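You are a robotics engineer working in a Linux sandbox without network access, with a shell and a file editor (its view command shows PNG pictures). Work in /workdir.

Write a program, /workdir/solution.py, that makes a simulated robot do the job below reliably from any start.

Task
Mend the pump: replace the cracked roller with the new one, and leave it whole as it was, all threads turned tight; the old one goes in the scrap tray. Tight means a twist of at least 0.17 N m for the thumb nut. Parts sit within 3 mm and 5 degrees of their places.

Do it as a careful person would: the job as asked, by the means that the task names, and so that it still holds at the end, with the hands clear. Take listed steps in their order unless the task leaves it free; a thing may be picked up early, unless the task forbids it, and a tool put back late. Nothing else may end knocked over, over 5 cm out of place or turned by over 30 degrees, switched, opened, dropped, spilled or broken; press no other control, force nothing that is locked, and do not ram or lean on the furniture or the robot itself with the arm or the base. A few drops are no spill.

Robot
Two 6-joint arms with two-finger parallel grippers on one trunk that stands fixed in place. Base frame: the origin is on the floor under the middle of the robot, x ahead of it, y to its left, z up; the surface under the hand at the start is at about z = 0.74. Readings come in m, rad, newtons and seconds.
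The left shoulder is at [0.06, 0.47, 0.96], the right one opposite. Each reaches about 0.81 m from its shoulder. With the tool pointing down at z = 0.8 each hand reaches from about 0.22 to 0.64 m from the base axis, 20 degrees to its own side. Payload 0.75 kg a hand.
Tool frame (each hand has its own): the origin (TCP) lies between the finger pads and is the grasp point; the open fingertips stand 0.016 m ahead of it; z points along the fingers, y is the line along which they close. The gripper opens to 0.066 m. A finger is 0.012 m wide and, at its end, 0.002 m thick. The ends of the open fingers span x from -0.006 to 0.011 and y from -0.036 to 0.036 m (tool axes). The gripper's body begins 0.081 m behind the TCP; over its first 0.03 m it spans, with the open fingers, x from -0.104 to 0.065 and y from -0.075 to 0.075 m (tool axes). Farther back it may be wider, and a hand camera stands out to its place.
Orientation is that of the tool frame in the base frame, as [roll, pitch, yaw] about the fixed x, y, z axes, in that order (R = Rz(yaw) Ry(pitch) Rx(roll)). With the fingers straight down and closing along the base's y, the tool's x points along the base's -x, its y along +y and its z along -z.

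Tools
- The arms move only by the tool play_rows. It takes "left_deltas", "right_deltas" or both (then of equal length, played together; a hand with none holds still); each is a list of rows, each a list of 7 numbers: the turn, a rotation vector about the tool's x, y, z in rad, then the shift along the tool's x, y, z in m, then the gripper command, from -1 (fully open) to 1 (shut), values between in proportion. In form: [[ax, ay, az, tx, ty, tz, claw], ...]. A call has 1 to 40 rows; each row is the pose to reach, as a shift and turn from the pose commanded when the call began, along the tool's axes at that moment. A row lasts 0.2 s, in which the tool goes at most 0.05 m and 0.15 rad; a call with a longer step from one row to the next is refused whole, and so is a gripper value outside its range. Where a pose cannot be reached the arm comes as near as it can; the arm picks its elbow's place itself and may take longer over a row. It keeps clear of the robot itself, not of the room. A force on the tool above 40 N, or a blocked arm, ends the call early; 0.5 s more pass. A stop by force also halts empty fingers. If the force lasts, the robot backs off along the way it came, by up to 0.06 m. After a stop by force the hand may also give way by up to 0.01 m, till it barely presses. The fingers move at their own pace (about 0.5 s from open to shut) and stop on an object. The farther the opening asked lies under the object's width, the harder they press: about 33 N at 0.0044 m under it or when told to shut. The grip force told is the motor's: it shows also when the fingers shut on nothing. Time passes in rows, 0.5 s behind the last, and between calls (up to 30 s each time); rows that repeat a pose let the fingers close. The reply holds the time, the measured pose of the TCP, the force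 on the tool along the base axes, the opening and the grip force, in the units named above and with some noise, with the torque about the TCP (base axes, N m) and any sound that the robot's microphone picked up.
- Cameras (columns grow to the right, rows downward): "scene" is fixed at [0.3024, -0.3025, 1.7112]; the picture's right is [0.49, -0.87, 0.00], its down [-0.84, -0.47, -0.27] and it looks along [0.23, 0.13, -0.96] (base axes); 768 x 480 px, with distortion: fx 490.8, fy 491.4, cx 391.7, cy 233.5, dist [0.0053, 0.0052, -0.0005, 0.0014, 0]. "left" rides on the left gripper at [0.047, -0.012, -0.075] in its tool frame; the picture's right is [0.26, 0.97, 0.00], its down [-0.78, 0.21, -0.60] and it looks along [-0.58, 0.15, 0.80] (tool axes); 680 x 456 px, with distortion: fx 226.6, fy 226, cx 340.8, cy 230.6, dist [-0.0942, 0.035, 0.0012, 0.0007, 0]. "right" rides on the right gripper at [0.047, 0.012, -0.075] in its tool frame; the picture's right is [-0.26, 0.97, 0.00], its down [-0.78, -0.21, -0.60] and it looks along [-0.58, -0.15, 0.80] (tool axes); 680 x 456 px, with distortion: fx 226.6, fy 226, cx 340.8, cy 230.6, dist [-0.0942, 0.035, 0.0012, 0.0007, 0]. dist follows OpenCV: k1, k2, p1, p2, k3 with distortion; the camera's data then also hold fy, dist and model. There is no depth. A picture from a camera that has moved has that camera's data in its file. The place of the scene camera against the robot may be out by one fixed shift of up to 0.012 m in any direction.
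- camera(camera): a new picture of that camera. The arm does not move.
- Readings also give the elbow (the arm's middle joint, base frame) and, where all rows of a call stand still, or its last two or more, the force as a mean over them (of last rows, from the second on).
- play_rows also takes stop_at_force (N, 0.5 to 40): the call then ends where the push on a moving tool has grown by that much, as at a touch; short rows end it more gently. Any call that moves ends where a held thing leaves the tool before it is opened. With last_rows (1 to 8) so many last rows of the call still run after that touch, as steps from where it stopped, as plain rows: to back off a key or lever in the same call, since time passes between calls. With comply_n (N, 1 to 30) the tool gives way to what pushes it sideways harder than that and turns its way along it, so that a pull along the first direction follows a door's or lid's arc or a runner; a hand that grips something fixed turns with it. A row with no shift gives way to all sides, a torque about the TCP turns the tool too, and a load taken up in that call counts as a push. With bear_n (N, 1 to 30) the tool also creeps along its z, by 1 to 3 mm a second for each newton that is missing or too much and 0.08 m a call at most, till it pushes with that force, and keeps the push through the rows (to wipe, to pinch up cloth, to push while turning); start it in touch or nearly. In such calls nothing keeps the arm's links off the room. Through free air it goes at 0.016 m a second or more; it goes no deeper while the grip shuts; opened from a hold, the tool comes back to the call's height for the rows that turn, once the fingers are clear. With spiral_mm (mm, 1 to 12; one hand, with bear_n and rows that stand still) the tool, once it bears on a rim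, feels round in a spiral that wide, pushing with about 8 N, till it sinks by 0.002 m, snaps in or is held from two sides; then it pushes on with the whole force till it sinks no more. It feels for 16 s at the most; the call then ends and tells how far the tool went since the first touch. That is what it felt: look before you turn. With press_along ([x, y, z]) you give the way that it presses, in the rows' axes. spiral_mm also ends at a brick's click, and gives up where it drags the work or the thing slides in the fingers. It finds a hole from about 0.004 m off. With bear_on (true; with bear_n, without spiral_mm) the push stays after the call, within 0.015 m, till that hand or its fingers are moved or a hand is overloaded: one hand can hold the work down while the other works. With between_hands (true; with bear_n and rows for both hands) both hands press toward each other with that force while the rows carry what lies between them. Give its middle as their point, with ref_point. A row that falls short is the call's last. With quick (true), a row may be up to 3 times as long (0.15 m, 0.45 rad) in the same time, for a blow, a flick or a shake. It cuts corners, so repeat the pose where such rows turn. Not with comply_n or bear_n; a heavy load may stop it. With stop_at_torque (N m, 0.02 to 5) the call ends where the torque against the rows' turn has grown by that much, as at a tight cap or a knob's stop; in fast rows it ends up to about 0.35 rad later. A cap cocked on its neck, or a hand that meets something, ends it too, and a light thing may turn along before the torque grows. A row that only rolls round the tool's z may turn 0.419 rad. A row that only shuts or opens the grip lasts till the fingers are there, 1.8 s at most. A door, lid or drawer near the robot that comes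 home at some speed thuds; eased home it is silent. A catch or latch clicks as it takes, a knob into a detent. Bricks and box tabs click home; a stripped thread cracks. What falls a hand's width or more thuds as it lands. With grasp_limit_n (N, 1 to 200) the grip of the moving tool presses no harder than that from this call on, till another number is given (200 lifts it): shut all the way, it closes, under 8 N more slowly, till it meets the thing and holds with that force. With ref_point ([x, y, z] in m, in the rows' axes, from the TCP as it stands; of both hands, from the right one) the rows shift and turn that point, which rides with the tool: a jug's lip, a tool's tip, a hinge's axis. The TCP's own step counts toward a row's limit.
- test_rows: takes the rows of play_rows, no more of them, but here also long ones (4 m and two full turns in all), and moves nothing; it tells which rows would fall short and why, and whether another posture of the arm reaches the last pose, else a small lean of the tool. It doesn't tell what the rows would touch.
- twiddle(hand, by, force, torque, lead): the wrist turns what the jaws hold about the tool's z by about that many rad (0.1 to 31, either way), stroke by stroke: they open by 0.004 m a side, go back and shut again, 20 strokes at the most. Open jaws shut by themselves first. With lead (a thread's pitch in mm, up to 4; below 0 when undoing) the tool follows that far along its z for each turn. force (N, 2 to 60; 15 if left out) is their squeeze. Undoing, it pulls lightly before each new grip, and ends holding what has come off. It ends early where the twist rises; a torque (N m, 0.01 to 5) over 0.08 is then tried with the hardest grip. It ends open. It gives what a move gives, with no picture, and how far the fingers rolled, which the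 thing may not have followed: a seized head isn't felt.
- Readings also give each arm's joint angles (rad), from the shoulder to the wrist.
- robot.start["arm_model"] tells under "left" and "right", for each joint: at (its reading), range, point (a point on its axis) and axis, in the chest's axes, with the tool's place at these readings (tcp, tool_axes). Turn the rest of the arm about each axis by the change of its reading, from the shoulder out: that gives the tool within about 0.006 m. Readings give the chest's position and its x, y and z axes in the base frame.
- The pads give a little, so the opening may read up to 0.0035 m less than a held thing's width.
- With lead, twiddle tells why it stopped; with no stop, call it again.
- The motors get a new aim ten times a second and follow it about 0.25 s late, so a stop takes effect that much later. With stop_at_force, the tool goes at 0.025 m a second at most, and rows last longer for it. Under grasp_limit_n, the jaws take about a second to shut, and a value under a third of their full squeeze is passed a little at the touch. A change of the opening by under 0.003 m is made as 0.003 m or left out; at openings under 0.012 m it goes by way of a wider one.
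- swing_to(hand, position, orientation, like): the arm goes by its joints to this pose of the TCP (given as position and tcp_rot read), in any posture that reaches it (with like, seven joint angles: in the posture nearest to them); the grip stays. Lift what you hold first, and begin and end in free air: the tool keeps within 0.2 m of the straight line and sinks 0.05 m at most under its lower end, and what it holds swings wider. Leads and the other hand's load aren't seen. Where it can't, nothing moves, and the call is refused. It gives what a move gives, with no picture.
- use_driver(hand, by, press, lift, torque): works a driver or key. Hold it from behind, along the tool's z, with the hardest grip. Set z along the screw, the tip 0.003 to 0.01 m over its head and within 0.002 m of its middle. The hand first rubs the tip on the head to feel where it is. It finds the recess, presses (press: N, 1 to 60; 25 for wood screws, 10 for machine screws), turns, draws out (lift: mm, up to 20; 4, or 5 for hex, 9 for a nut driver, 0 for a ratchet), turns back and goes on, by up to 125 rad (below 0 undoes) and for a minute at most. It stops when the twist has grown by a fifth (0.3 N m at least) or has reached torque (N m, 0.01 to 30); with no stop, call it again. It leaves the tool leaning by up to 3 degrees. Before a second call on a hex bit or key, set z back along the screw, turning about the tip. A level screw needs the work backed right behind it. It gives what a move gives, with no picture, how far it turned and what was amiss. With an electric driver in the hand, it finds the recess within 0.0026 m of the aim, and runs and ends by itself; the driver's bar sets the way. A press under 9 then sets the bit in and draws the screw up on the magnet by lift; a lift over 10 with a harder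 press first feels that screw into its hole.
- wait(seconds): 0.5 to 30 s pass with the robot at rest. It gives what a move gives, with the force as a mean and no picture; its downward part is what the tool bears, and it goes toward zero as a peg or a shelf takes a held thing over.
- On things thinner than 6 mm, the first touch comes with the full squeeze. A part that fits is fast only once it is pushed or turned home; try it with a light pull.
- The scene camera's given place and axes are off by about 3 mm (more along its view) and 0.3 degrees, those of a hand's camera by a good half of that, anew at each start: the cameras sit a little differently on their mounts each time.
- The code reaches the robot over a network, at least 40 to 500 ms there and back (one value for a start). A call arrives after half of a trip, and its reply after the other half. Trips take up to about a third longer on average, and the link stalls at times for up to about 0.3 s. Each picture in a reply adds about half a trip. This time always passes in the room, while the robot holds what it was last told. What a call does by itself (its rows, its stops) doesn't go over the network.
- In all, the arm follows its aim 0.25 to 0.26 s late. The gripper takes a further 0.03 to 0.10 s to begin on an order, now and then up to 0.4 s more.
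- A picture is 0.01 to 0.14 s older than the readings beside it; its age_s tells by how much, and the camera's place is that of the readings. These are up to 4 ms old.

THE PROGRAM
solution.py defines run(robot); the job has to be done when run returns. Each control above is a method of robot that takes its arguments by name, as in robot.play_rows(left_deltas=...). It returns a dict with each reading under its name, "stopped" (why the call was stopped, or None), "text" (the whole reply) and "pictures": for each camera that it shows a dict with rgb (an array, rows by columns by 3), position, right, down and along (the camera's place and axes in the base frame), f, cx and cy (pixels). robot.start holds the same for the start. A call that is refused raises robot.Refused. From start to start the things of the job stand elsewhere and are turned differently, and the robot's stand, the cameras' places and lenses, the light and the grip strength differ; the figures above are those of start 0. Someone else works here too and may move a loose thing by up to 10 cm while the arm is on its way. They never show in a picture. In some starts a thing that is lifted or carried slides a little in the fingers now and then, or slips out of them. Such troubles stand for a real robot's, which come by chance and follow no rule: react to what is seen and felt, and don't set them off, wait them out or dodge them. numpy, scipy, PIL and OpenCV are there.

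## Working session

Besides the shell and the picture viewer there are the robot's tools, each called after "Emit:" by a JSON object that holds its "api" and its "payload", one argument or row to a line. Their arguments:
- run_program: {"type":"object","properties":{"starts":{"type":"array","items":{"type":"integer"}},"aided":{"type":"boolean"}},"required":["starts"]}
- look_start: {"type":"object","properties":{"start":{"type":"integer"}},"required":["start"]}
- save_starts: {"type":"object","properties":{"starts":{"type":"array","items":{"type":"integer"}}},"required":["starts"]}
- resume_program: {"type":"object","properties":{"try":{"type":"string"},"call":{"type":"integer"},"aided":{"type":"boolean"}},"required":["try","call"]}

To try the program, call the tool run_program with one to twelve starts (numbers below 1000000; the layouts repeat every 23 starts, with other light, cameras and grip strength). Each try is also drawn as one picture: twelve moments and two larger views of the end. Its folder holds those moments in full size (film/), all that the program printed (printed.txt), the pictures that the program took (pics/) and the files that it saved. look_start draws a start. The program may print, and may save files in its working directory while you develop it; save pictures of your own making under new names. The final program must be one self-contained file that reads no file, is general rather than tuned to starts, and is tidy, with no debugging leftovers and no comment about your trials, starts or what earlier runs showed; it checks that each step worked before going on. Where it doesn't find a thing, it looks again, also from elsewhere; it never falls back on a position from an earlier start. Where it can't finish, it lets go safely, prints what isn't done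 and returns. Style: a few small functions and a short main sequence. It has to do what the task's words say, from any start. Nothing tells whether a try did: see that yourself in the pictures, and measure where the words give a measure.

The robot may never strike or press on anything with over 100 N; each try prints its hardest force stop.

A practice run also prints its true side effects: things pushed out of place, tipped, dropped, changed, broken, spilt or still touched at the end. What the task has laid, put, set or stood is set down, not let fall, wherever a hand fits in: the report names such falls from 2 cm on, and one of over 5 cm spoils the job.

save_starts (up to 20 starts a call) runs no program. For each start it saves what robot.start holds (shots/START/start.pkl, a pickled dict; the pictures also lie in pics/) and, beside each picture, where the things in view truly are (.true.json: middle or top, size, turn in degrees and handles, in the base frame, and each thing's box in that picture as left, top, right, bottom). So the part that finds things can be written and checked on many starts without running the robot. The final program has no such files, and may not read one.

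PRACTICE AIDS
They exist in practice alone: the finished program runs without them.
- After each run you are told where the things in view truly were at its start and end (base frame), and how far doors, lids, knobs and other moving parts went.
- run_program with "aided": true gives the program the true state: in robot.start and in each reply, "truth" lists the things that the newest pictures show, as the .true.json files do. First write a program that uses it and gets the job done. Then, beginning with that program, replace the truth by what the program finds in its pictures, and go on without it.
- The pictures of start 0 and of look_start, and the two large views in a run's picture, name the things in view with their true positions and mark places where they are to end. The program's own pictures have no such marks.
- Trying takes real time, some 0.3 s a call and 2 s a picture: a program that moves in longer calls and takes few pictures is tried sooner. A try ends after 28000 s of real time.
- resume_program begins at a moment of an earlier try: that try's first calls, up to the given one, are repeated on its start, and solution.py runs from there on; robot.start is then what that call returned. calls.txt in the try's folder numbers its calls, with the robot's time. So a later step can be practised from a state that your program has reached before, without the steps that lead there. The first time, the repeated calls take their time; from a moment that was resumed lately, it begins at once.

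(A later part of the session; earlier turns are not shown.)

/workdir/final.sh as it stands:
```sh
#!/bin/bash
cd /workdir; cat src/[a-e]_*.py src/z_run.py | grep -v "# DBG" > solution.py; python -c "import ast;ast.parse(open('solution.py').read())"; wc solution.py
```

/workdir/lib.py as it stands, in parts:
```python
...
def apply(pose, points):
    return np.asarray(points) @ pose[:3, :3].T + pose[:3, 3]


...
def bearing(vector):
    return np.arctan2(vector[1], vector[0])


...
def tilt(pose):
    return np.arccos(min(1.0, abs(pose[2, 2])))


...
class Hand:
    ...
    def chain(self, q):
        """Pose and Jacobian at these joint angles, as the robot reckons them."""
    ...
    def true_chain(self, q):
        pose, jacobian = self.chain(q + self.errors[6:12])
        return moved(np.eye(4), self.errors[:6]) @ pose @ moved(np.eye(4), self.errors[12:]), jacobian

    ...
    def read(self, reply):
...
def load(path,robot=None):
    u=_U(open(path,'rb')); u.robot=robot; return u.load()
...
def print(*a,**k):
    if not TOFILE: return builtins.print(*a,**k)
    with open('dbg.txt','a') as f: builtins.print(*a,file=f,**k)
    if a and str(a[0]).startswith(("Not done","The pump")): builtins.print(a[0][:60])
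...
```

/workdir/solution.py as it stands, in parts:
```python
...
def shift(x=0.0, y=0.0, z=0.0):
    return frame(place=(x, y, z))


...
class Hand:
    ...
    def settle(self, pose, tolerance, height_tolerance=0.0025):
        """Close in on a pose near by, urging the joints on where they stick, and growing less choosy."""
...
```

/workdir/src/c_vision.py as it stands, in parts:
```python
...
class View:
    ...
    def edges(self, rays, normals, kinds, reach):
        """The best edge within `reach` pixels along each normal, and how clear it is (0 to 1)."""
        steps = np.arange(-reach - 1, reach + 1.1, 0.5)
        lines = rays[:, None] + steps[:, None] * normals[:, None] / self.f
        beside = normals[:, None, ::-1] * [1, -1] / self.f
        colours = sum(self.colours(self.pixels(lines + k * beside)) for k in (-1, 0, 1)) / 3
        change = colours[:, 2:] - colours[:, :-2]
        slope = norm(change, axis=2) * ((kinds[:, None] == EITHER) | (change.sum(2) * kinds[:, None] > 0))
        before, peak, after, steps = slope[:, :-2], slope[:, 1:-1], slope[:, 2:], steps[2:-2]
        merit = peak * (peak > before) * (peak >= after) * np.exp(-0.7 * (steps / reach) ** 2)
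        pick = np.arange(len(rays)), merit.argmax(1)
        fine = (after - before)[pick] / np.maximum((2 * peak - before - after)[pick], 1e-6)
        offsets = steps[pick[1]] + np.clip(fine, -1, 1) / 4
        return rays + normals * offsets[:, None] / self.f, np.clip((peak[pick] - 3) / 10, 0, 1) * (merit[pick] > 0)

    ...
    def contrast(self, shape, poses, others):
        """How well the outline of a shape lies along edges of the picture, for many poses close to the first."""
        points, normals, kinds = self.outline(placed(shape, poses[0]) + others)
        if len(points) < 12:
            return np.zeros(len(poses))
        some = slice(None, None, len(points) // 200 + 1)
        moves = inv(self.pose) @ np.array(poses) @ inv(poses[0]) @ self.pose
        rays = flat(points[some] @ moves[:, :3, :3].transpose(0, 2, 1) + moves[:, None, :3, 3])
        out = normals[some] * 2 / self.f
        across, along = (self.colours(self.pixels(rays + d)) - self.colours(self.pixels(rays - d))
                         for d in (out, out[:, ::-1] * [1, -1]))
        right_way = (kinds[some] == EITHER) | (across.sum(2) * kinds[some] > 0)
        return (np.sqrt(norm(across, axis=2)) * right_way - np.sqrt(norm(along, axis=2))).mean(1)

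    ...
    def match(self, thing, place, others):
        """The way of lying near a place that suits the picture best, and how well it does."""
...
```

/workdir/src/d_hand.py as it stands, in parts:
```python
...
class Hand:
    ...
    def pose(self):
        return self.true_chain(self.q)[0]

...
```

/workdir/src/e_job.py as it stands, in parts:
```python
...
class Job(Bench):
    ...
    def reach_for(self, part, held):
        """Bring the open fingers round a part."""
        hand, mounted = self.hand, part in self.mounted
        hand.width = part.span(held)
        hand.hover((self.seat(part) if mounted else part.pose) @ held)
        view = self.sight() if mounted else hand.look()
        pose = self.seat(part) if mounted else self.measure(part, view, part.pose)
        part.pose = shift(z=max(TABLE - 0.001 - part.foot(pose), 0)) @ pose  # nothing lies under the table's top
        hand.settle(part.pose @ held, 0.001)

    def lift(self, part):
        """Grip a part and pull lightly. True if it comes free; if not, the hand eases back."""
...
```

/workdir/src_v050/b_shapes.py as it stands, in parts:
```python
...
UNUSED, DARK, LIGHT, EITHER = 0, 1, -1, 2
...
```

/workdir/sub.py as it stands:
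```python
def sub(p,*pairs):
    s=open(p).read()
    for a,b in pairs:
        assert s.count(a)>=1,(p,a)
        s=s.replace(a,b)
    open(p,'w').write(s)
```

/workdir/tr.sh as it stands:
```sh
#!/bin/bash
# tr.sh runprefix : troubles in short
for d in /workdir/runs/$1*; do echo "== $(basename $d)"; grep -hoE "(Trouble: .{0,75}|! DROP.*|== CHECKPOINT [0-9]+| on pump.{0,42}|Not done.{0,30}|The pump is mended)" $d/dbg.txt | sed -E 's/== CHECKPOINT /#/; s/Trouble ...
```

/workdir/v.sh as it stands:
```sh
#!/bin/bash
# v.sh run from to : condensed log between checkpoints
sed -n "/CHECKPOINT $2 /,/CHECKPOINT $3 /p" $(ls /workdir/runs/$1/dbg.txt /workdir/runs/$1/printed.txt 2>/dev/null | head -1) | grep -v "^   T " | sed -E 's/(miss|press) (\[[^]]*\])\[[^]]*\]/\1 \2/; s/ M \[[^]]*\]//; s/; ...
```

View /workdir/runs/053_start4604/film.png

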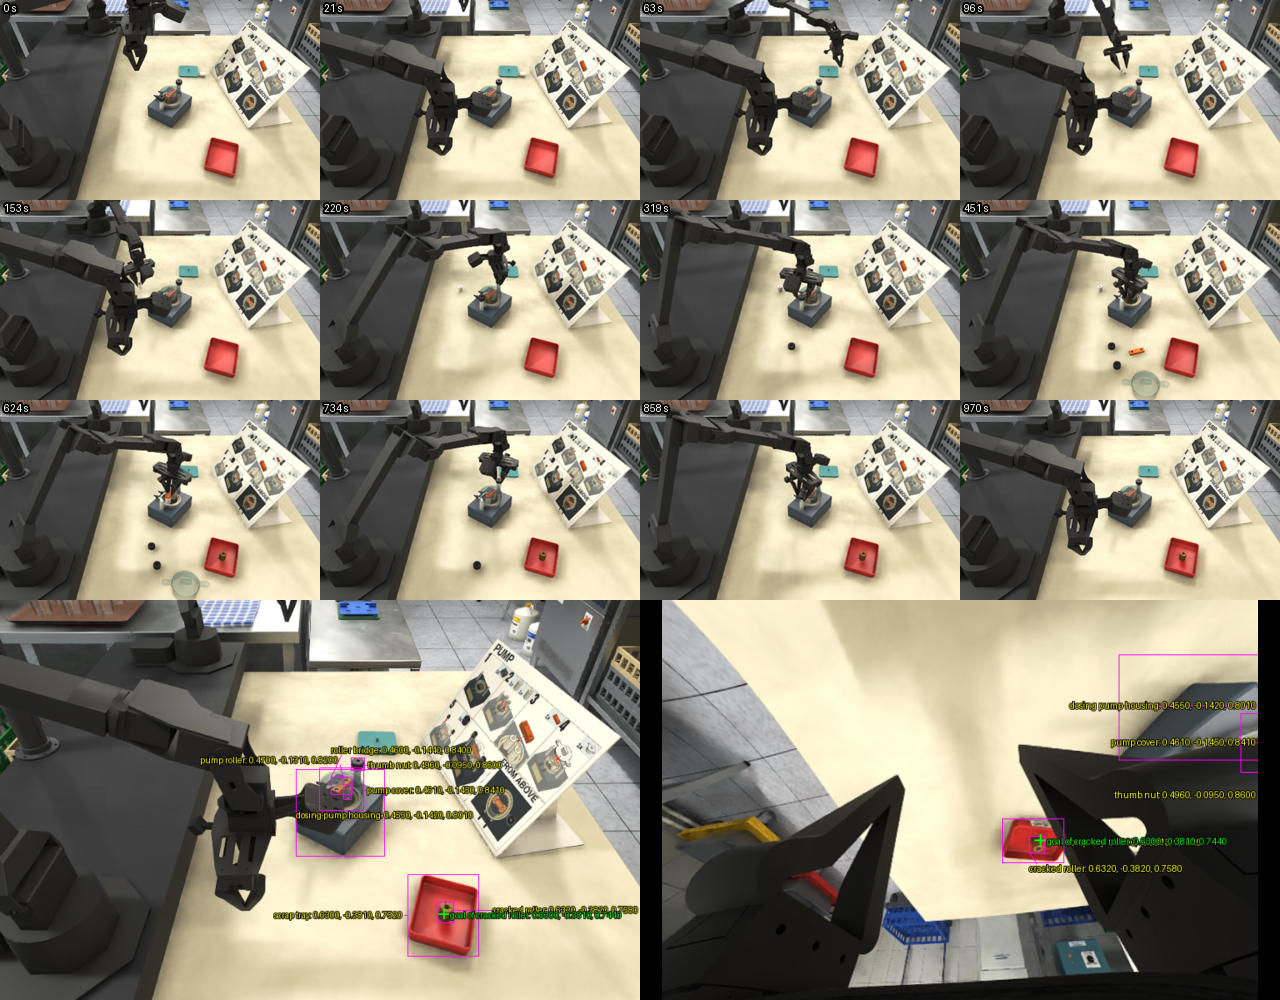

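```bash
cd /workdir && ./v.sh 053_start4604 12 13 | tail -4 | cut -c1-140; for s in 053_start4398 053_start4604 050_start3701 050_start3681; do ./v.sh $s 8 9 | grep -E "measure|gripped|press" | sed -E 's/.*\] ([01]\.[0-9]*).*/\1/; s/gripped.*/G/; s/ press.*/p/' | tr '\n' ' '; echo; done; python - <<'EOF'
import re,glob,numpy as np
A=[]
for d in glob.glob('runs/05[03]*/dbg.txt'):
    for m in re.finditer(r'miss \[([^]]*)\]\[([^]]*)\]',open(d).read()):
        v=np.array(m[1].split(),float)
        if v[2]<-16: A.append((np.hypot(*v[:2]),abs(float(m[2].split()[2])),-v[2]))
A=np.array(A); print(len(A),np.quantile(A,[.02,.5,.8,.9,.97,1],axis=0).round(1).T)
EOF
```

```text
[]
 [0.98 0.98] sight [0. -0.2 -0.1][0.1 0. 0. ] 0.98 chi 0
 measure thumb nut [0.1 0.2 0.1][0. -0. -0.] 0.89
== CHECKPOINT 13 call 446 t 958.5
0.68 G 0.55 0.74 p p p p p p 0.93 p p p p p p 0.78 0.84 
0.89 G 0.55 0.86 p p p 0.78 p p p p p p p p p p 0.7 0.77 p p p p p p p p p p p 0.72 0.75 p p 0.87 p p p p p p 0.81 0.85 
0.79 G 0.5 0.68 p p p p p p 0.71 0.73 
0.0 0.75 G 0.77 0.73 p p p p p p 0.52 0.76 
321 [[ 0.2  1.8  3.   3.7  4.8  8.4]
 [ 0.   0.2  0.3  0.4  0.8  3.9]
 [18.9 24.8 26.6 27.5 28.5 37.8]]
```

```bash
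cd /workdir && python - <<'EOF'
from sub import sub
sub('src/e_job.py',
('''        hand.settle(part.pose @ held, 0.001)

    def lift''','''        hand.settle(shift(z=0.022) @ part.pose @ held, 0.003, 0.01)  # in line first, lest a finger land on the part
        hand.settle(part.pose @ held, 0.001)

    def lift'''))
EOF
./v.sh 053_start4604 8 9 | grep -E "press" | sed -E 's/ press //; s/\] \[.*/]/' | tr '\n' ' '; ./final.sh; awk 'length>130' solution.py | wc -l; awk '{print length}' solution.py | sort -n | tail -3; grep -nE "print|pickle|open\(|truth|DBG|LOG|MOVES" solution.py; sed -n 98,152p solution.py
```

```text
[-0.6 -0.4 -40.7] [-2.4 -1.9 -38.9] [-2.6 -1.9 -38.9] [0.1 -0.5 -41.2] [-0.3 0.2 -29.2] [0.1 0.3 -19.2] [0.6 0.2 -12.9] [0.6 0.3 -5.5] [0.4 0.2 -5.4] [-0.2 0.3 -5.1] [-0.5 -0.1 -4.6] [-1.3 -0.9 -2.6] [-1.4 -1.1 -2.4] [-0.4 0.3 -41. ] [1. -0. -28.6] [0.7 0.2 -26.1] [0.6 0.3 -25.7] [1.4 0.8 -8.5] [0.9 0.7 -5.7] [0.9 0.8 -5.8] [-0.2 -0.2 -4. ] [-0.3 -0.3 -3.9] [-0.9 -0.9 -2.6] [-1.2 -1.3 -2.1] [-0.6 -1.1 -41.2] [-2.2 -2.1 -40.4] [0.5 -0.4 -39.8] [0. 0.2 -27.6] [1.3 0.7 -13.9] [0.7 0.6 -2.1] [0.4 0.4 -0.5] [0.5 0.4 -0.4]  1241  7617 61968 solution.py
2
130
131
132
1215:                print(f"Trouble: {trouble}.")
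1241:    print("Not done: " + "; ".join(step[0] for step in steps) + "." if steps else "The pump is mended.")
# ---------------------------------------------------------------- shapes
# A shape is a list of convex solids (points, layer, edge). A solid hides the outlines of those of its own and lower
# layers. Its own outline is not used, or darker or lighter than what lies round it, or either.

UNUSED, DARK, LIGHT, EITHER = 0, 1, -1, 2


def disc(radius, z, x=0.0, y=0.0):
    """Points of a level circle; all shapes are given in mm."""
    a = np.linspace(0, 2 * np.pi, 48, endpoint=False)
    return np.c_[x + radius * np.cos(a), y + radius * np.sin(a), np.full(48, z)] / 1000


def ends(radius, low, high, layer, edge, x=0.0):
    """The two ends of a cylinder or a hole, each of which shows from its own side only."""
    return [(disc(radius, low, x)[::-1], layer, edge), (disc(radius, high, x), layer, edge)]


def cylinder(radius, low, high, x=0.0, y=0.0):
    return np.r_[disc(radius, low, x, y), disc(radius, high, x, y)]


def slab(half_x, half_y, low, high, radius):
    return np.vstack([cylinder(radius, low, high, x * (half_x - radius), y * (half_y - radius))
                      for x in (-1, 1) for y in (-1, 1)])


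def box(half_x, half_y, low, high, radius):
    a, b = np.mgrid[0:np.pi / 2:4j, 0:np.pi / 2:4j].reshape(2, -1)
    corner = np.array([half_x, half_y, (high - low) / 2]) + radius * (
        np.c_[np.cos(a) * np.cos(b), np.sin(a) * np.cos(b), np.sin(b)] - 1)
    signs = np.mgrid[-1:2:2, -1:2:2, -1:2:2].reshape(3, -1).T
    return ((corner * signs[:, None]).reshape(-1, 3) + [0, 0, (low + high) / 2]) / 1000


def placed(shape, pose, layer=0, used=True):
    return [(apply(pose, points), own + layer, edge if used else UNUSED) for points, own, edge in shape]


def finger_shape(opening):
    tip = [[8.4, 0, 15.2], [-1.3, 0, 15.2], [8.4, 2.4, 15.2], [-1.3, 2.4, 15.2],
           [19.9, 5.3, -40], [-20.9, 5.3, -40], [19.9, 24, -40], [-20.9, 24, -40]]
    root = [[x, y, z] for x, z in ((20, -35), (-20, -35), (31, -47), (28, -62), (-29, -62)) for y in (4, 27)]
    return [((np.array(points) / 1000 + [0, opening / 2, -0.013]) * [1, side, 1], layer, edge)
            for side in (-1, 1) for points, layer, edge in ((tip, 50, DARK), (root, 51, UNUSED))]


def gripper_points(opening):
    """Points along the fingers' edges and over the underside of the gripper's body."""
    edges = [np.vstack(np.linspace(points[:4], points[4:], 15)) for points, _, _ in finger_shape(opening)[::2]]
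    return np.vstack(edges + [disc(radius, -94, -20) for radius in range(25, 90, 10)])


STUD_X, PIN_X = 61.1, 17.2
HOUSING = [(box(77.9, 59.85, 3.1, 63.3, 5.1), 0, DARK), (cylinder(43, 63.3, 75), 1, EITHER), (disc(37, 75), 2, DARK)]
```

```bash
cd /workdir && awk 'length>130' solution.py; python - <<'EOF'
import ast,re,collections
s=open('solution.py').read(); t=ast.parse(s)
names=set()
for n in ast.walk(t):
    if isinstance(n,(ast.FunctionDef,ast.ClassDef)): names.add(n.name)
    elif isinstance(n,ast.Name) and isinstance(n.ctx,ast.Store): names.add(n.id)
    elif isinstance(n,ast.Attribute) and isinstance(n.ctx,ast.Store): names.add(n.attr)
    elif isinstance(n,ast.alias): names.add(n.asname or n.name)
used={n.id for n in ast.walk(t) if isinstance(n,ast.Name) and isinstance(n.ctx,ast.Load)}|{n.attr for n in ast.walk(t) if isinstance(n,ast.Attribute) and isinstance(n.ctx,ast.Load)}
print('unused',names-used)
import builtins
args={a.arg for n in ast.walk(t) if isinstance(n,ast.arguments) for a in n.args+n.kwonlyargs+[x for x in (n.vararg,n.kwarg) if x]}|{n.name for n in ast.walk(t) if isinstance(n,ast.ExceptHandler)}
print('undefined',{n.id for n in ast.walk(t) if isinstance(n,ast.Name)}-names-args-set(dir(builtins)))
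EOF
tail -14 solution.py
```

```text
        A hand that is nearly upright just rolls its wrist. One that leans has to swing round the thing, and leans more for that."""
        fits = [view.match(thing, place, others) for place in places if view.f * thing.radius > 7 * norm(place - view.pose[:3, 3])]
unused {'_', 'LIGHT', 'run'}
undefined set()
            yield "screw a thumb nut on tight", self.fasten, nut
        yield "check the scrap tray", self.scrap, self.old


def run(robot):
    job = Job(robot)
    steps = list(job.steps())
    while steps and job.attempt(*steps[0][1:]):
        steps.pop(0)
    with suppress(Trouble, robot.Refused):
        if steps:
            job.recover()
        job.hand.park()
    print("Not done: " + "; ".join(step[0] for step in steps) + "." if steps else "The pump is mended.")
```

```bash
cd /workdir && python - <<'EOF'
from sub import sub
sub('src/b_shapes.py',
('Its own outline is not used, or darker or lighter than what lies round it, or either.','Its own outline is not used, or darker than what lies round it, or either darker or lighter.'),
('UNUSED, DARK, LIGHT, EITHER = 0, 1, -1, 2','UNUSED, DARK, EITHER = 0, 1, 2'))
sub('src/c_vision.py',
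('(change.sum(2) * kinds[:, None] > 0)','(change.sum(2) > 0)'),
('(across.sum(2) * kinds[some] > 0)','(across.sum(2) > 0)'))
sub('src/d_hand.py',
('A hand that is nearly upright just rolls its wrist. One that leans has to swing round the thing, and leans more for that.','A nearly upright hand just rolls its wrist. One that leans swings round the thing, and leans more for that.'))
sub('src/e_job.py',
('''        fits = [view.match(thing, place, others) for place in places if view.f * thing.radius > 7 * norm(place - view.pose[:3, 3])]
''','''        farthest = view.f * thing.radius / 7
        fits = [view.match(thing, place, others) for place in places if norm(place - view.pose[:3, 3]) < farthest]
'''))
EOF
rm -f runs/05[03]_*/log.pkl; ./b.sh e23.py
```

```text
(no output)
```

Emit:
{"api": "run_program", "payload": {
  "starts": [4394,4398,4481,4470,4476,4464],
  "aided": true
}}

```text
start 4394: the program ran to its end; ended at 1674 s after 730 calls; force stops 0; side effects: none; picture: runs/054_start4394/film.png
truly, at the start (base frame, m): dosing pump housing middle [0.429, 0.052, 0.801], turned -135.0 degrees; pump roller middle [0.445, 0.06, 0.82], turned -135.0 degrees; new roller middle [0.603, 0.219, 0.751], turned 87.0 degrees; roller bridge middle [0.433, 0.048, 0.84], turned -135.0 degrees; pump cover middle [0.433, 0.048, 0.841], turned -135.0 degrees; thumb nut middle [0.476, 0.091, 0.86], turned -135.0 degrees; thumb nut middle [0.39, 0.005, 0.86], turned -135.0 degrees; cracked roller middle [0.421, 0.036, 0.82], turned -135.0 degrees; scrap tray top [0.525, -0.238, 0.744], turned -85.0 degrees; scrap tray middle [0.525, -0.238, 0.752], turned -85.0 degrees; doser spares board middle [0.531, 0.244, 0.75], turned -90.0 degrees
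truly, at the end (base frame, m): dosing pump housing middle [0.43, 0.054, 0.801], turned -136.0 degrees; pump roller middle [0.446, 0.061, 0.82], turned -136.0 degrees; new roller middle [0.422, 0.038, 0.82], turned 19.0 degrees; roller bridge middle [0.434, 0.049, 0.84], turned 45.0 degrees; pump cover middle [0.435, 0.049, 0.841], turned -136.0 degrees; thumb nut middle [0.477, 0.092, 0.86], turned 104.0 degrees; thumb nut middle [0.39, 0.007, 0.86], turned -114.0 degrees; cracked roller middle [0.529, -0.239, 0.758], turned -23.0 degrees; scrap tray top [0.525, -0.238, 0.744], turned -85.0 degrees; scrap tray middle [0.525, -0.238, 0.752], turned -85.0 degrees; doser spares board middle [0.531, 0.244, 0.75], turned -90.0 degrees
The pump is mended.

start 4398: the program ran to its end; ended at 1311 s after 671 calls; force stops 0; side effects: none; picture: runs/054_start4398/film.png
truly, at the start (base frame, m): dosing pump housing middle [0.456, -0.063, 0.801], turned -145.0 degrees; pump roller middle [0.474, -0.058, 0.82], turned -145.0 degrees; new roller middle [0.585, 0.178, 0.762], turned 48.0 degrees; roller bridge middle [0.46, -0.068, 0.84], turned -145.0 degrees; pump cover middle [0.46, -0.068, 0.841], turned -145.0 degrees; thumb nut middle [0.51, -0.033, 0.86], turned -145.0 degrees; thumb nut middle [0.41, -0.103, 0.86], turned -145.0 degrees; cracked roller middle [0.445, -0.078, 0.82], turned -145.0 degrees; scrap tray top [0.57, -0.377, 0.744], turned -107.0 degrees; doser spares board middle [0.552, 0.147, 0.75], turned -73.0 degrees; scrap tray middle [0.57, -0.377, 0.752], turned -107.0 degrees
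truly, at the end (base frame, m): dosing pump housing middle [0.456, -0.064, 0.801], turned -145.0 degrees; pump roller middle [0.474, -0.059, 0.82], turned -146.0 degrees; new roller middle [0.446, -0.079, 0.82], turned -12.0 degrees; roller bridge middle [0.46, -0.068, 0.84], turned 35.0 degrees; pump cover middle [0.459, -0.069, 0.841], turned -145.0 degrees; thumb nut middle [0.51, -0.034, 0.86], turned -131.0 degrees; thumb nut middle [0.41, -0.103, 0.86], turned 141.0 degrees; cracked roller middle [0.575, -0.374, 0.758], turned -2.0 degrees; scrap tray top [0.57, -0.377, 0.744], turned -107.0 degrees; scrap tray middle [0.57, -0.377, 0.752], turned -107.0 degrees
The pump is mended.

start 4481: the program ran to its end; ended at 1583 s after 751 calls; force stops 1, the hardest at 40 N; side effects: none; picture: runs/054_start4481/film.png
truly, at the start (base frame, m): dosing pump housing middle [0.355, -0.016, 0.801], turned -140.0 degrees; pump roller middle [0.372, -0.01, 0.82], turned -140.0 degrees; new roller middle [0.578, 0.222, 0.762], turned 91.0 degrees; roller bridge middle [0.359, -0.021, 0.84], turned -140.0 degrees; pump cover middle [0.359, -0.021, 0.841], turned -140.0 degrees; thumb nut middle [0.406, 0.018, 0.86], turned -140.0 degrees; thumb nut middle [0.312, -0.06, 0.86], turned -140.0 degrees; cracked roller middle [0.345, -0.032, 0.82], turned -140.0 degrees; scrap tray top [0.549, -0.264, 0.744], turned -88.0 degrees; doser spares board middle [0.53, 0.239, 0.75], turned -78.0 degrees
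truly, at the end (base frame, m): dosing pump housing middle [0.355, -0.013, 0.801], turned -139.0 degrees; pump roller middle [0.372, -0.006, 0.82], turned -138.0 degrees; new roller middle [0.347, -0.029, 0.82], turned 37.0 degrees; roller bridge middle [0.359, -0.017, 0.84], turned -139.0 degrees; pump cover middle [0.36, -0.017, 0.841], turned -139.0 degrees; thumb nut middle [0.405, 0.023, 0.86], turned -130.0 degrees; thumb nut middle [0.314, -0.058, 0.86], turned -44.0 degrees; cracked roller middle [0.552, -0.263, 0.758], turned -166.0 degrees; scrap tray top [0.549, -0.264, 0.744], turned -88.0 degrees; scrap tray middle [0.549, -0.264, 0.752], turned -88.0 degrees; doser spares board middle [0.529, 0.239, 0.75], turned -78.0 degrees
The pump is mended.

start 4470: the program ran to its end; ended at 767 s after 382 calls; force stops 2, the hardest at 40 N; side effects: none; picture: runs/054_start4470/film.png
truly, at the start (base frame, m): dosing pump housing middle [0.46, -0.059, 0.801], turned -83.0 degrees; pump roller middle [0.463, -0.041, 0.82], turned -83.0 degrees; new roller middle [0.564, 0.263, 0.751], turned -10.0 degrees; roller bridge middle [0.466, -0.058, 0.84], turned -83.0 degrees; pump cover middle [0.466, -0.058, 0.841], turned -83.0 degrees; thumb nut middle [0.458, 0.002, 0.86], turned -83.0 degrees; thumb nut middle [0.473, -0.119, 0.86], turned -83.0 degrees; cracked roller middle [0.468, -0.075, 0.82], turned -83.0 degrees; scrap tray top [0.546, -0.304, 0.744], turned -87.0 degrees; scrap tray middle [0.546, -0.304, 0.752], turned -87.0 degrees; doser spares board middle [0.549, 0.196, 0.75], turned -97.0 degrees
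truly, at the end (base frame, m): dosing pump housing middle [0.459, -0.058, 0.801], turned -83.0 degrees; pump roller middle [0.462, -0.041, 0.82], turned -81.0 degrees; new roller middle [0.279, 0.006, 0.754], turned 91.0 degrees; roller bridge middle [0.464, -0.058, 0.84], turned -83.0 degrees; pump cover middle [0.463, -0.058, 0.853], turned -76.0 degrees; thumb nut middle [0.416, 0.203, 0.749], turned -74.0 degrees; thumb nut middle [0.291, -0.106, 0.749], turned -141.0 degrees; cracked roller middle [0.467, -0.075, 0.82], turned -82.0 degrees; scrap tray top [0.546, -0.304, 0.744], turned -87.0 degrees; scrap tray middle [0.546, -0.304, 0.752], turned -87.0 degrees; doser spares board middle [0.549, 0.196, 0.75], turned -97.0 degrees
Not done: take off the cover10

start 4476: the program ran to its end; ended at 441 s after 198 calls; force stops 0; side effects: dp nut0 is still touched; picture: runs/054_start4476/film.png
truly, at the start (base frame, m): dosing pump housing middle [0.464, -0.077, 0.801], turned -102.0 degrees; pump roller middle [0.474, -0.062, 0.82], turned -102.0 degrees; new roller middle [0.597, 0.102, 0.751], turned -97.0 degrees; roller bridge middle [0.47, -0.078, 0.84], turned -102.0 degrees; pump cover middle [0.47, -0.078, 0.841], turned -102.0 degrees; thumb nut middle [0.482, -0.019, 0.86], turned -102.0 degrees; thumb nut middle [0.458, -0.138, 0.86], turned -102.0 degrees; cracked roller middle [0.467, -0.095, 0.82], turned -102.0 degrees; scrap tray top [0.561, -0.343, 0.744], turned -88.0 degrees; doser spares board middle [0.526, 0.146, 0.75], turned -100.0 degrees; scrap tray middle [0.561, -0.343, 0.752], turned -88.0 degrees
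truly, at the end (base frame, m): dosing pump housing middle [0.454, -0.074, 0.801], turned -94.0 degrees; pump roller middle [0.461, -0.058, 0.82], turned -95.0 degrees; new roller middle [0.297, 0.015, 0.754], turned -165.0 degrees; roller bridge middle [0.461, -0.075, 0.84], turned -94.0 degrees; pump cover middle [0.46, -0.074, 0.841], turned -94.0 degrees; thumb nut middle [0.278, -0.072, 0.766], turned -104.0 degrees; thumb nut middle [0.456, -0.135, 0.86], turned -94.0 degrees; cracked roller middle [0.46, -0.091, 0.82], turned -93.0 degrees; scrap tray top [0.561, -0.343, 0.744], turned -88.0 degrees; doser spares board middle [0.526, 0.146, 0.75], turned -100.0 degrees; scrap tray middle [0.561, -0.343, 0.752], turned -88.0 degrees
Not done: take off the thumb nut12

start 4464: the program ran to its end; ended at 1364 s after 702 calls; force stops 0; side effects: none; picture: runs/054_start4464/film.png
truly, at the start (base frame, m): dosing pump housing middle [0.507, -0.104, 0.801], turned -118.0 degrees; pump roller middle [0.521, -0.091, 0.82], turned -118.0 degrees; new roller middle [0.471, 0.215, 0.751], turned -119.0 degrees; roller bridge middle [0.513, -0.107, 0.84], turned -118.0 degrees; pump cover middle [0.513, -0.107, 0.841], turned -118.0 degrees; thumb nut middle [0.541, -0.053, 0.86], turned -118.0 degrees; thumb nut middle [0.484, -0.16, 0.86], turned -118.0 degrees; cracked roller middle [0.505, -0.122, 0.82], turned -118.0 degrees; scrap tray top [0.51, -0.39, 0.744], turned -107.0 degrees; doser spares board middle [0.536, 0.158, 0.75], turned -95.0 degrees; scrap tray middle [0.51, -0.39, 0.752], turned -107.0 degrees
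truly, at the end (base frame, m): dosing pump housing middle [0.505, -0.103, 0.801], turned -117.0 degrees; pump roller middle [0.503, -0.122, 0.82], turned -99.0 degrees; new roller middle [0.418, -0.04, 0.751], turned -36.0 degrees; roller bridge middle [0.51, -0.106, 0.84], turned 63.0 degrees; pump cover middle [0.51, -0.106, 0.841], turned -117.0 degrees; thumb nut middle [0.538, -0.052, 0.86], turned 145.0 degrees; thumb nut middle [0.483, -0.161, 0.86], turned -130.0 degrees; cracked roller middle [0.514, -0.387, 0.758], turned -160.0 degrees; scrap tray top [0.51, -0.39, 0.744], turned -107.0 degrees; scrap tray middle [0.51, -0.39, 0.752], turned -107.0 degrees; doser spares board middle [0.536, 0.158, 0.75], turned -95.0 degrees
The pump is mended.
```

```bash
cd /workdir && ./tr.sh 054_start4464 | cut -c1-1500; ./tr.sh 054_start4476; ./tr.sh 054_start4470; ./v.sh 054_start4476 2 3 | grep -A40 DROP | cut -c1-220 | head -34
```

```text
== 054_start4464
#1 #2 #3 #4 ! DROP cover  #5 ! DROP bridge   on 0.0 [-0.8 0.2 93.7]  on 0.98 [-3.2 25.6 74.2] #6 #7 #8 ! DROP new roller   on 0.0 [-17.9 2.8 69.4]  on 0.0 [ 39.7 -13. 96.9]  on 0.45 [ 1.2 -4.6 108.2]  on 0.9 [16.5 -0.3 65.9] #9 #10 #11 ! DROP thumb nut   on 0.0 [ 63.5 -1.7 108.1]  on 0.47 [-4.8 58.5 77.8]  on 0.44 [-0.8 35. 76. ]  on 0.32 [-8.9 23.3 89. ] #12 #13 #14 The pump is mended 
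== 054_start4476
#1 #2 T:the place is out of reach. T:the place is out of reach. T:the place is out of reach. T:the place is out of reach. T:the place is out of reach. Not done: take off the thumb nut12 
== 054_start4470
#1 T:the new roller is not where it should be. #2 ! DROP thumb nut T:the thumb nut is not in the fingers. #3 #4 ! DROP cover  T:the cover is nowhere to be seen. T:(right hand): the held thing left the tool; the commanded  T:(right hand): F 40 T:(right hand): F 40 Not done: take off the cover10 
```

```bash
cd /workdir && ./v.sh 054_start4476 2 3 | tail -22 | cut -c1-300; echo; ./v.sh 054_start4476 2 3 | grep -E "sight|PUMP|stroke" | cut -c1-100 | head -50
```

```text
stroke -0.79 twist 0.03 t 359.3 p [468.3 -11.3 864.1] op 0.0238 F [-4.1 -4.9 0.5] gf 9.8
[(0.866, 110.0)]
 measure thumb nut [0.2 -0. 0.6][0. 0. 0.] 0.98 [0.9 1.4 1.9]
stroke -0.70 twist 0.02 t 366.4 p [467.5 -12.3 864.8] op 0.0242 F [-0.4 -1. -0.1] gf 8.6
[(0.866, -160.0)]
gripped t 367.5 p [467.5 -12.2 864.8] op 0.0234 F [-0.4 -1.9 0. ] gf 31.7
 risen 0.0208 t 369.9 p [468.3 -11.5 885.5] op 0.0234 F [-1.3 -1.4 -3.4] gf 31.6
 measure thumb nut [1.2 -1.3 0.6][0.1 0. -0. ] 0.95
 measure thumb nut [-0.5 -0.6 0.4][0. -0. -0.1] 1.0
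Trouble: the place is out of reach.
trouble t 380.5 p [279.4 -66.6 765.5] op 0.0234 F [1.1 1.6 5.1] gf 32.2 ["right hand out of reach, approached as far as the arm can: row 2 (row 2: the arm would meet the robot's body; short by 0.009 m and 0.017 rad)"]
 measure thumb nut [-0.1 -0.2 0.1][0. -0. -0.1] 1.0
Trouble: the place is out of reach.
trouble t 394.0 p [281.7 -70.6 759.6] op 0.0234 F [-0.5 -2.5 6. ] gf 32.3 ["right hand out of reach, approached as far as the arm can: row 2 (row 2: the arm would meet the robot's body; short by 0.006 m and 0.0 rad)"]
Trouble: the place is out of reach.
trouble t 405.2 p [279.8 -69.8 764.4] op 0.0234 F [3. 3.5 4.3] gf 32.1 ["right hand out of reach, approached as far as the arm can: row 11 (row 11: the arm would meet the robot's body; short by 0.004 m and 0.0 rad)"]
Trouble: the place is out of reach.
trouble t 416.5 p [278.9 -69. 763.5] op 0.0234 F [1.8 3.7 5.1] gf 32.5 ["right hand out of reach, approached as far as the arm can: row 11 (row 11: the arm would meet the robot's body; short by 0.004 m and 0.0 rad)"]
 measure thumb nut [-0. -0. 0.][-0. -0. -0.1] 1.0
Trouble: the place is out of reach.
trouble t 430.0 p [281.1 -68.2 761.2] op 0.0234 F [1.1 3. 5.1] gf 32.1 ["right hand out of reach, approached as far as the arm can: row 2 (row 2: the arm would meet the robot's body; short by 0.008 m and 0.017 rad)"]
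Not done: take off the thumb nut12

 [0.98 0.98] sight [2.1 -0.5 -0.5][-0.1 0.6 -0.1] 0.98 chi 2 [-0. 1.7 0. ] [-0. 1.7 -22. ] [-0. -0. 
stroke -0.40 twist 0.02 t 186.0 p [477.7 -8.5 862.3] op 0.0234 F [2.5 8.1 -0.8] gf 32.9
stroke -0.79 twist -0.02 t 196.7 p [476.3 -12.4 860.3] op 0.0242 F [-5.1 -6.2 0. ] gf 8.6
stroke -0.79 twist -0.08 t 203.6 p [474.5 -13.6 859. ] op 0.0242 F [-17.6 -14.5 -2.7] gf 8.4
stroke -0.79 twist 0.05 t 210.9 p [474. -12. 860.2] op 0.0242 F [-1.8 -0.6 0.2] gf 8.6
stroke -0.79 twist 0.01 t 218.0 p [472.8 -12.6 861.4] op 0.0242 F [-4. -3.1 0.5] gf 8.3
stroke -0.79 twist 0.03 t 225.6 p [472.3 -12.3 863.1] op 0.0242 F [-9.9 -9.5 -1. ] gf 8.9
stroke -0.79 twist 0.01 t 232.7 p [471.7 -13.1 861.2] op 0.0242 F [-17.3 -14.9 -3.3] gf 8.4
stroke -0.79 twist -0.10 t 239.7 p [471.3 -12.9 858.3] op 0.0242 F [-17.4 -15.3 -3. ] gf 9.5
stroke -0.79 twist -0.14 t 246.8 p [471.1 -11.9 864.4] op 0.0242 F [-13.7 -13.3 -0.9] gf 8.2
stroke -0.79 twist -0.07 t 254.1 p [470.8 -12.3 862.5] op 0.0242 F [-13.5 -11.7 -2. ] gf 8.2
stroke -0.79 twist 0.08 t 261.2 p [470.5 -10.9 864.6] op 0.0242 F [3.5 4.8 0.2] gf 8.1
stroke -0.79 twist 0.02 t 268.3 p [470. -12.4 861.8] op 0.0242 F [-3.6 -4.1 0.7] gf 8.6
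stroke -0.79 twist -0.03 t 275.6 p [470.1 -11. 865.8] op 0.0242 F [-11.7 -9.7 0.3] gf 9.7
stroke -0.79 twist -0.02 t 282.9 p [470.3 -13.6 863.2] op 0.0238 F [3. 2.9 0.5] gf 9.3
stroke -0.79 twist -0.01 t 291.9 p [469.2 -10.4 863.5] op 0.0242 F [-15.3 -13.9 -2.7] gf 9.3
stroke -0.79 twist -0.07 t 299.2 p [469.9 -12.8 862.8] op 0.0238 F [-6.7 -7.2 0.3] gf 9.1
stroke -0.79 twist -0.03 t 306.3 p [469.7 -13.2 862.5] op 0.0238 F [7.3 5.6 -0.6] gf 9.8
stroke -0.79 twist -0.13 t 313.4 p [469.6 -11.8 861.8] op 0.0238 F [-6.6 -7. -0.4] gf 9.7
stroke -0.79 twist -0.04 t 322.2 p [469.5 -12.8 862.2] op 0.0238 F [-13.1 -11. -2.2] gf 9.2
stroke -0.79 twist -0.04 t 329.3 p [469. -12.2 862.7] op 0.0238 F [-15.3 -14.4 -4.3] gf 9.9
stroke -0.79 twist -0.03 t 336.4 p [468.5 -12. 863.1] op 0.0238 F [-6.8 -6.2 -0.6] gf 9.2
stroke -0.79 twist -0.06 t 343.5 p [467.9 -11.4 865. ] op 0.0242 F [-2.3 -1.7 0.4] gf 10.2
stroke -0.79 twist -0.06 t 350.4 p [468.1 -11.9 862.9] op 0.0238 F [-4.9 -5.8 -0.1] gf 10.0
stroke -0.79 twist 0.03 t 359.3 p [468.3 -11.3 864.1] op 0.0238 F [-4.1 -4.9 0.5] gf 9.8
stroke -0.70 twist 0.02 t 366.4 p [467.5 -12.3 864.8] op 0.0242 F [-0.4 -1. -0.1] gf 8.6
```

```bash
cd /workdir && python - <<'EOF'
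from lib import *
job,n=load('runs/054_start4476/ck_2.pkl'); h=job.hands[1]
M=load('runs/054_start4476/moves.pkl')
for m in M[-12:]:
    p=h.chain(m[4])[0]; t=h.true_chain(m[4])[0]; a=h.chain(m[1]+m[3])[0]
    f=lambda p:apply(p,[[0,.04,-.115],[0,-.04,-.115]])[:,0].min().round(3)
    if p[2,3]<.79: print(t[:3,3].round(3),p[:3,3].round(3),'tilt',round(tilt(t),2),round(tilt(p),2),'yaw',round(bearing(-p[:,0]),2),'lean dir',round(bearing(p[:,2]),2),'cap',f(p),'aim',f(a),a[:3,3].round(3))
# margins in other runs
import glob
for d in sorted(glob.glob('runs/05[34]*')):
    job,n=load(d+'/ck_2.pkl'); H={h.side:h for h in job.hands}; v=[]
    for m in load(d+'/moves.pkl'):
        a=H[m[0]].chain(m[1]+m[3])[0]
        if a[2,3]<.79: v.append((f(a),*a[:2,3].round(2),round(tilt(a),2)))
    print(d[5:],np.array(min(v)),end='; ')
EOF
```

```text
[ 0.279 -0.07   0.762] [ 0.267 -0.059  0.764] tilt 0.38 0.41 yaw 1.21 lean dir 1.07 cap 0.208 aim 0.21 [ 0.27  -0.054  0.774]
[ 0.278 -0.07   0.762] [ 0.267 -0.059  0.764] tilt 0.38 0.41 yaw 1.21 lean dir 1.08 cap 0.208 aim 0.209 [ 0.269 -0.055  0.77 ]
053_start4398 [0.242 0.29  0.03  0.21 ]; 053_start4600 [ 0.244  0.29  -0.16   0.12 ]; 053_start4603 [0.25 0.31 0.   0.47]; 053_start4604 [ 0.288  0.33  -0.01   0.03 ]; 053_start4607 [0.224 0.28  0.02  0.45 ]; 053_start4610 [ 0.251  0.28  -0.04   0.06 ]; 053_start4612 [ 0.236  0.29  -0.14   0.2  ]; 053_start4615 [ 0.253  0.3   -0.2    0.2  ]; 053_start4616 [ 0.226  0.28  -0.04   0.41 ]; 053_start4618 [0.235 0.28  0.01  0.26 ]; 053_start4619 [0.234 0.27  0.08  0.09 ]; 053_start4642 [0.233 0.27  0.09  0.11 ]; 054_start4394 [0.257 0.29  0.22  0.05 ]; 054_start4398 [0.244 0.28  0.03  0.04 ]; 054_start4464 [ 0.235  0.29  -0.16   0.16 ]; 054_start4470 [ 0.245  0.28  -0.     0.06 ]; 054_start4476 [ 0.208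  0.27  -0.05   0.44 ]; 054_start4481 [0.24 0.28 0.1  0.2 ]; 
```

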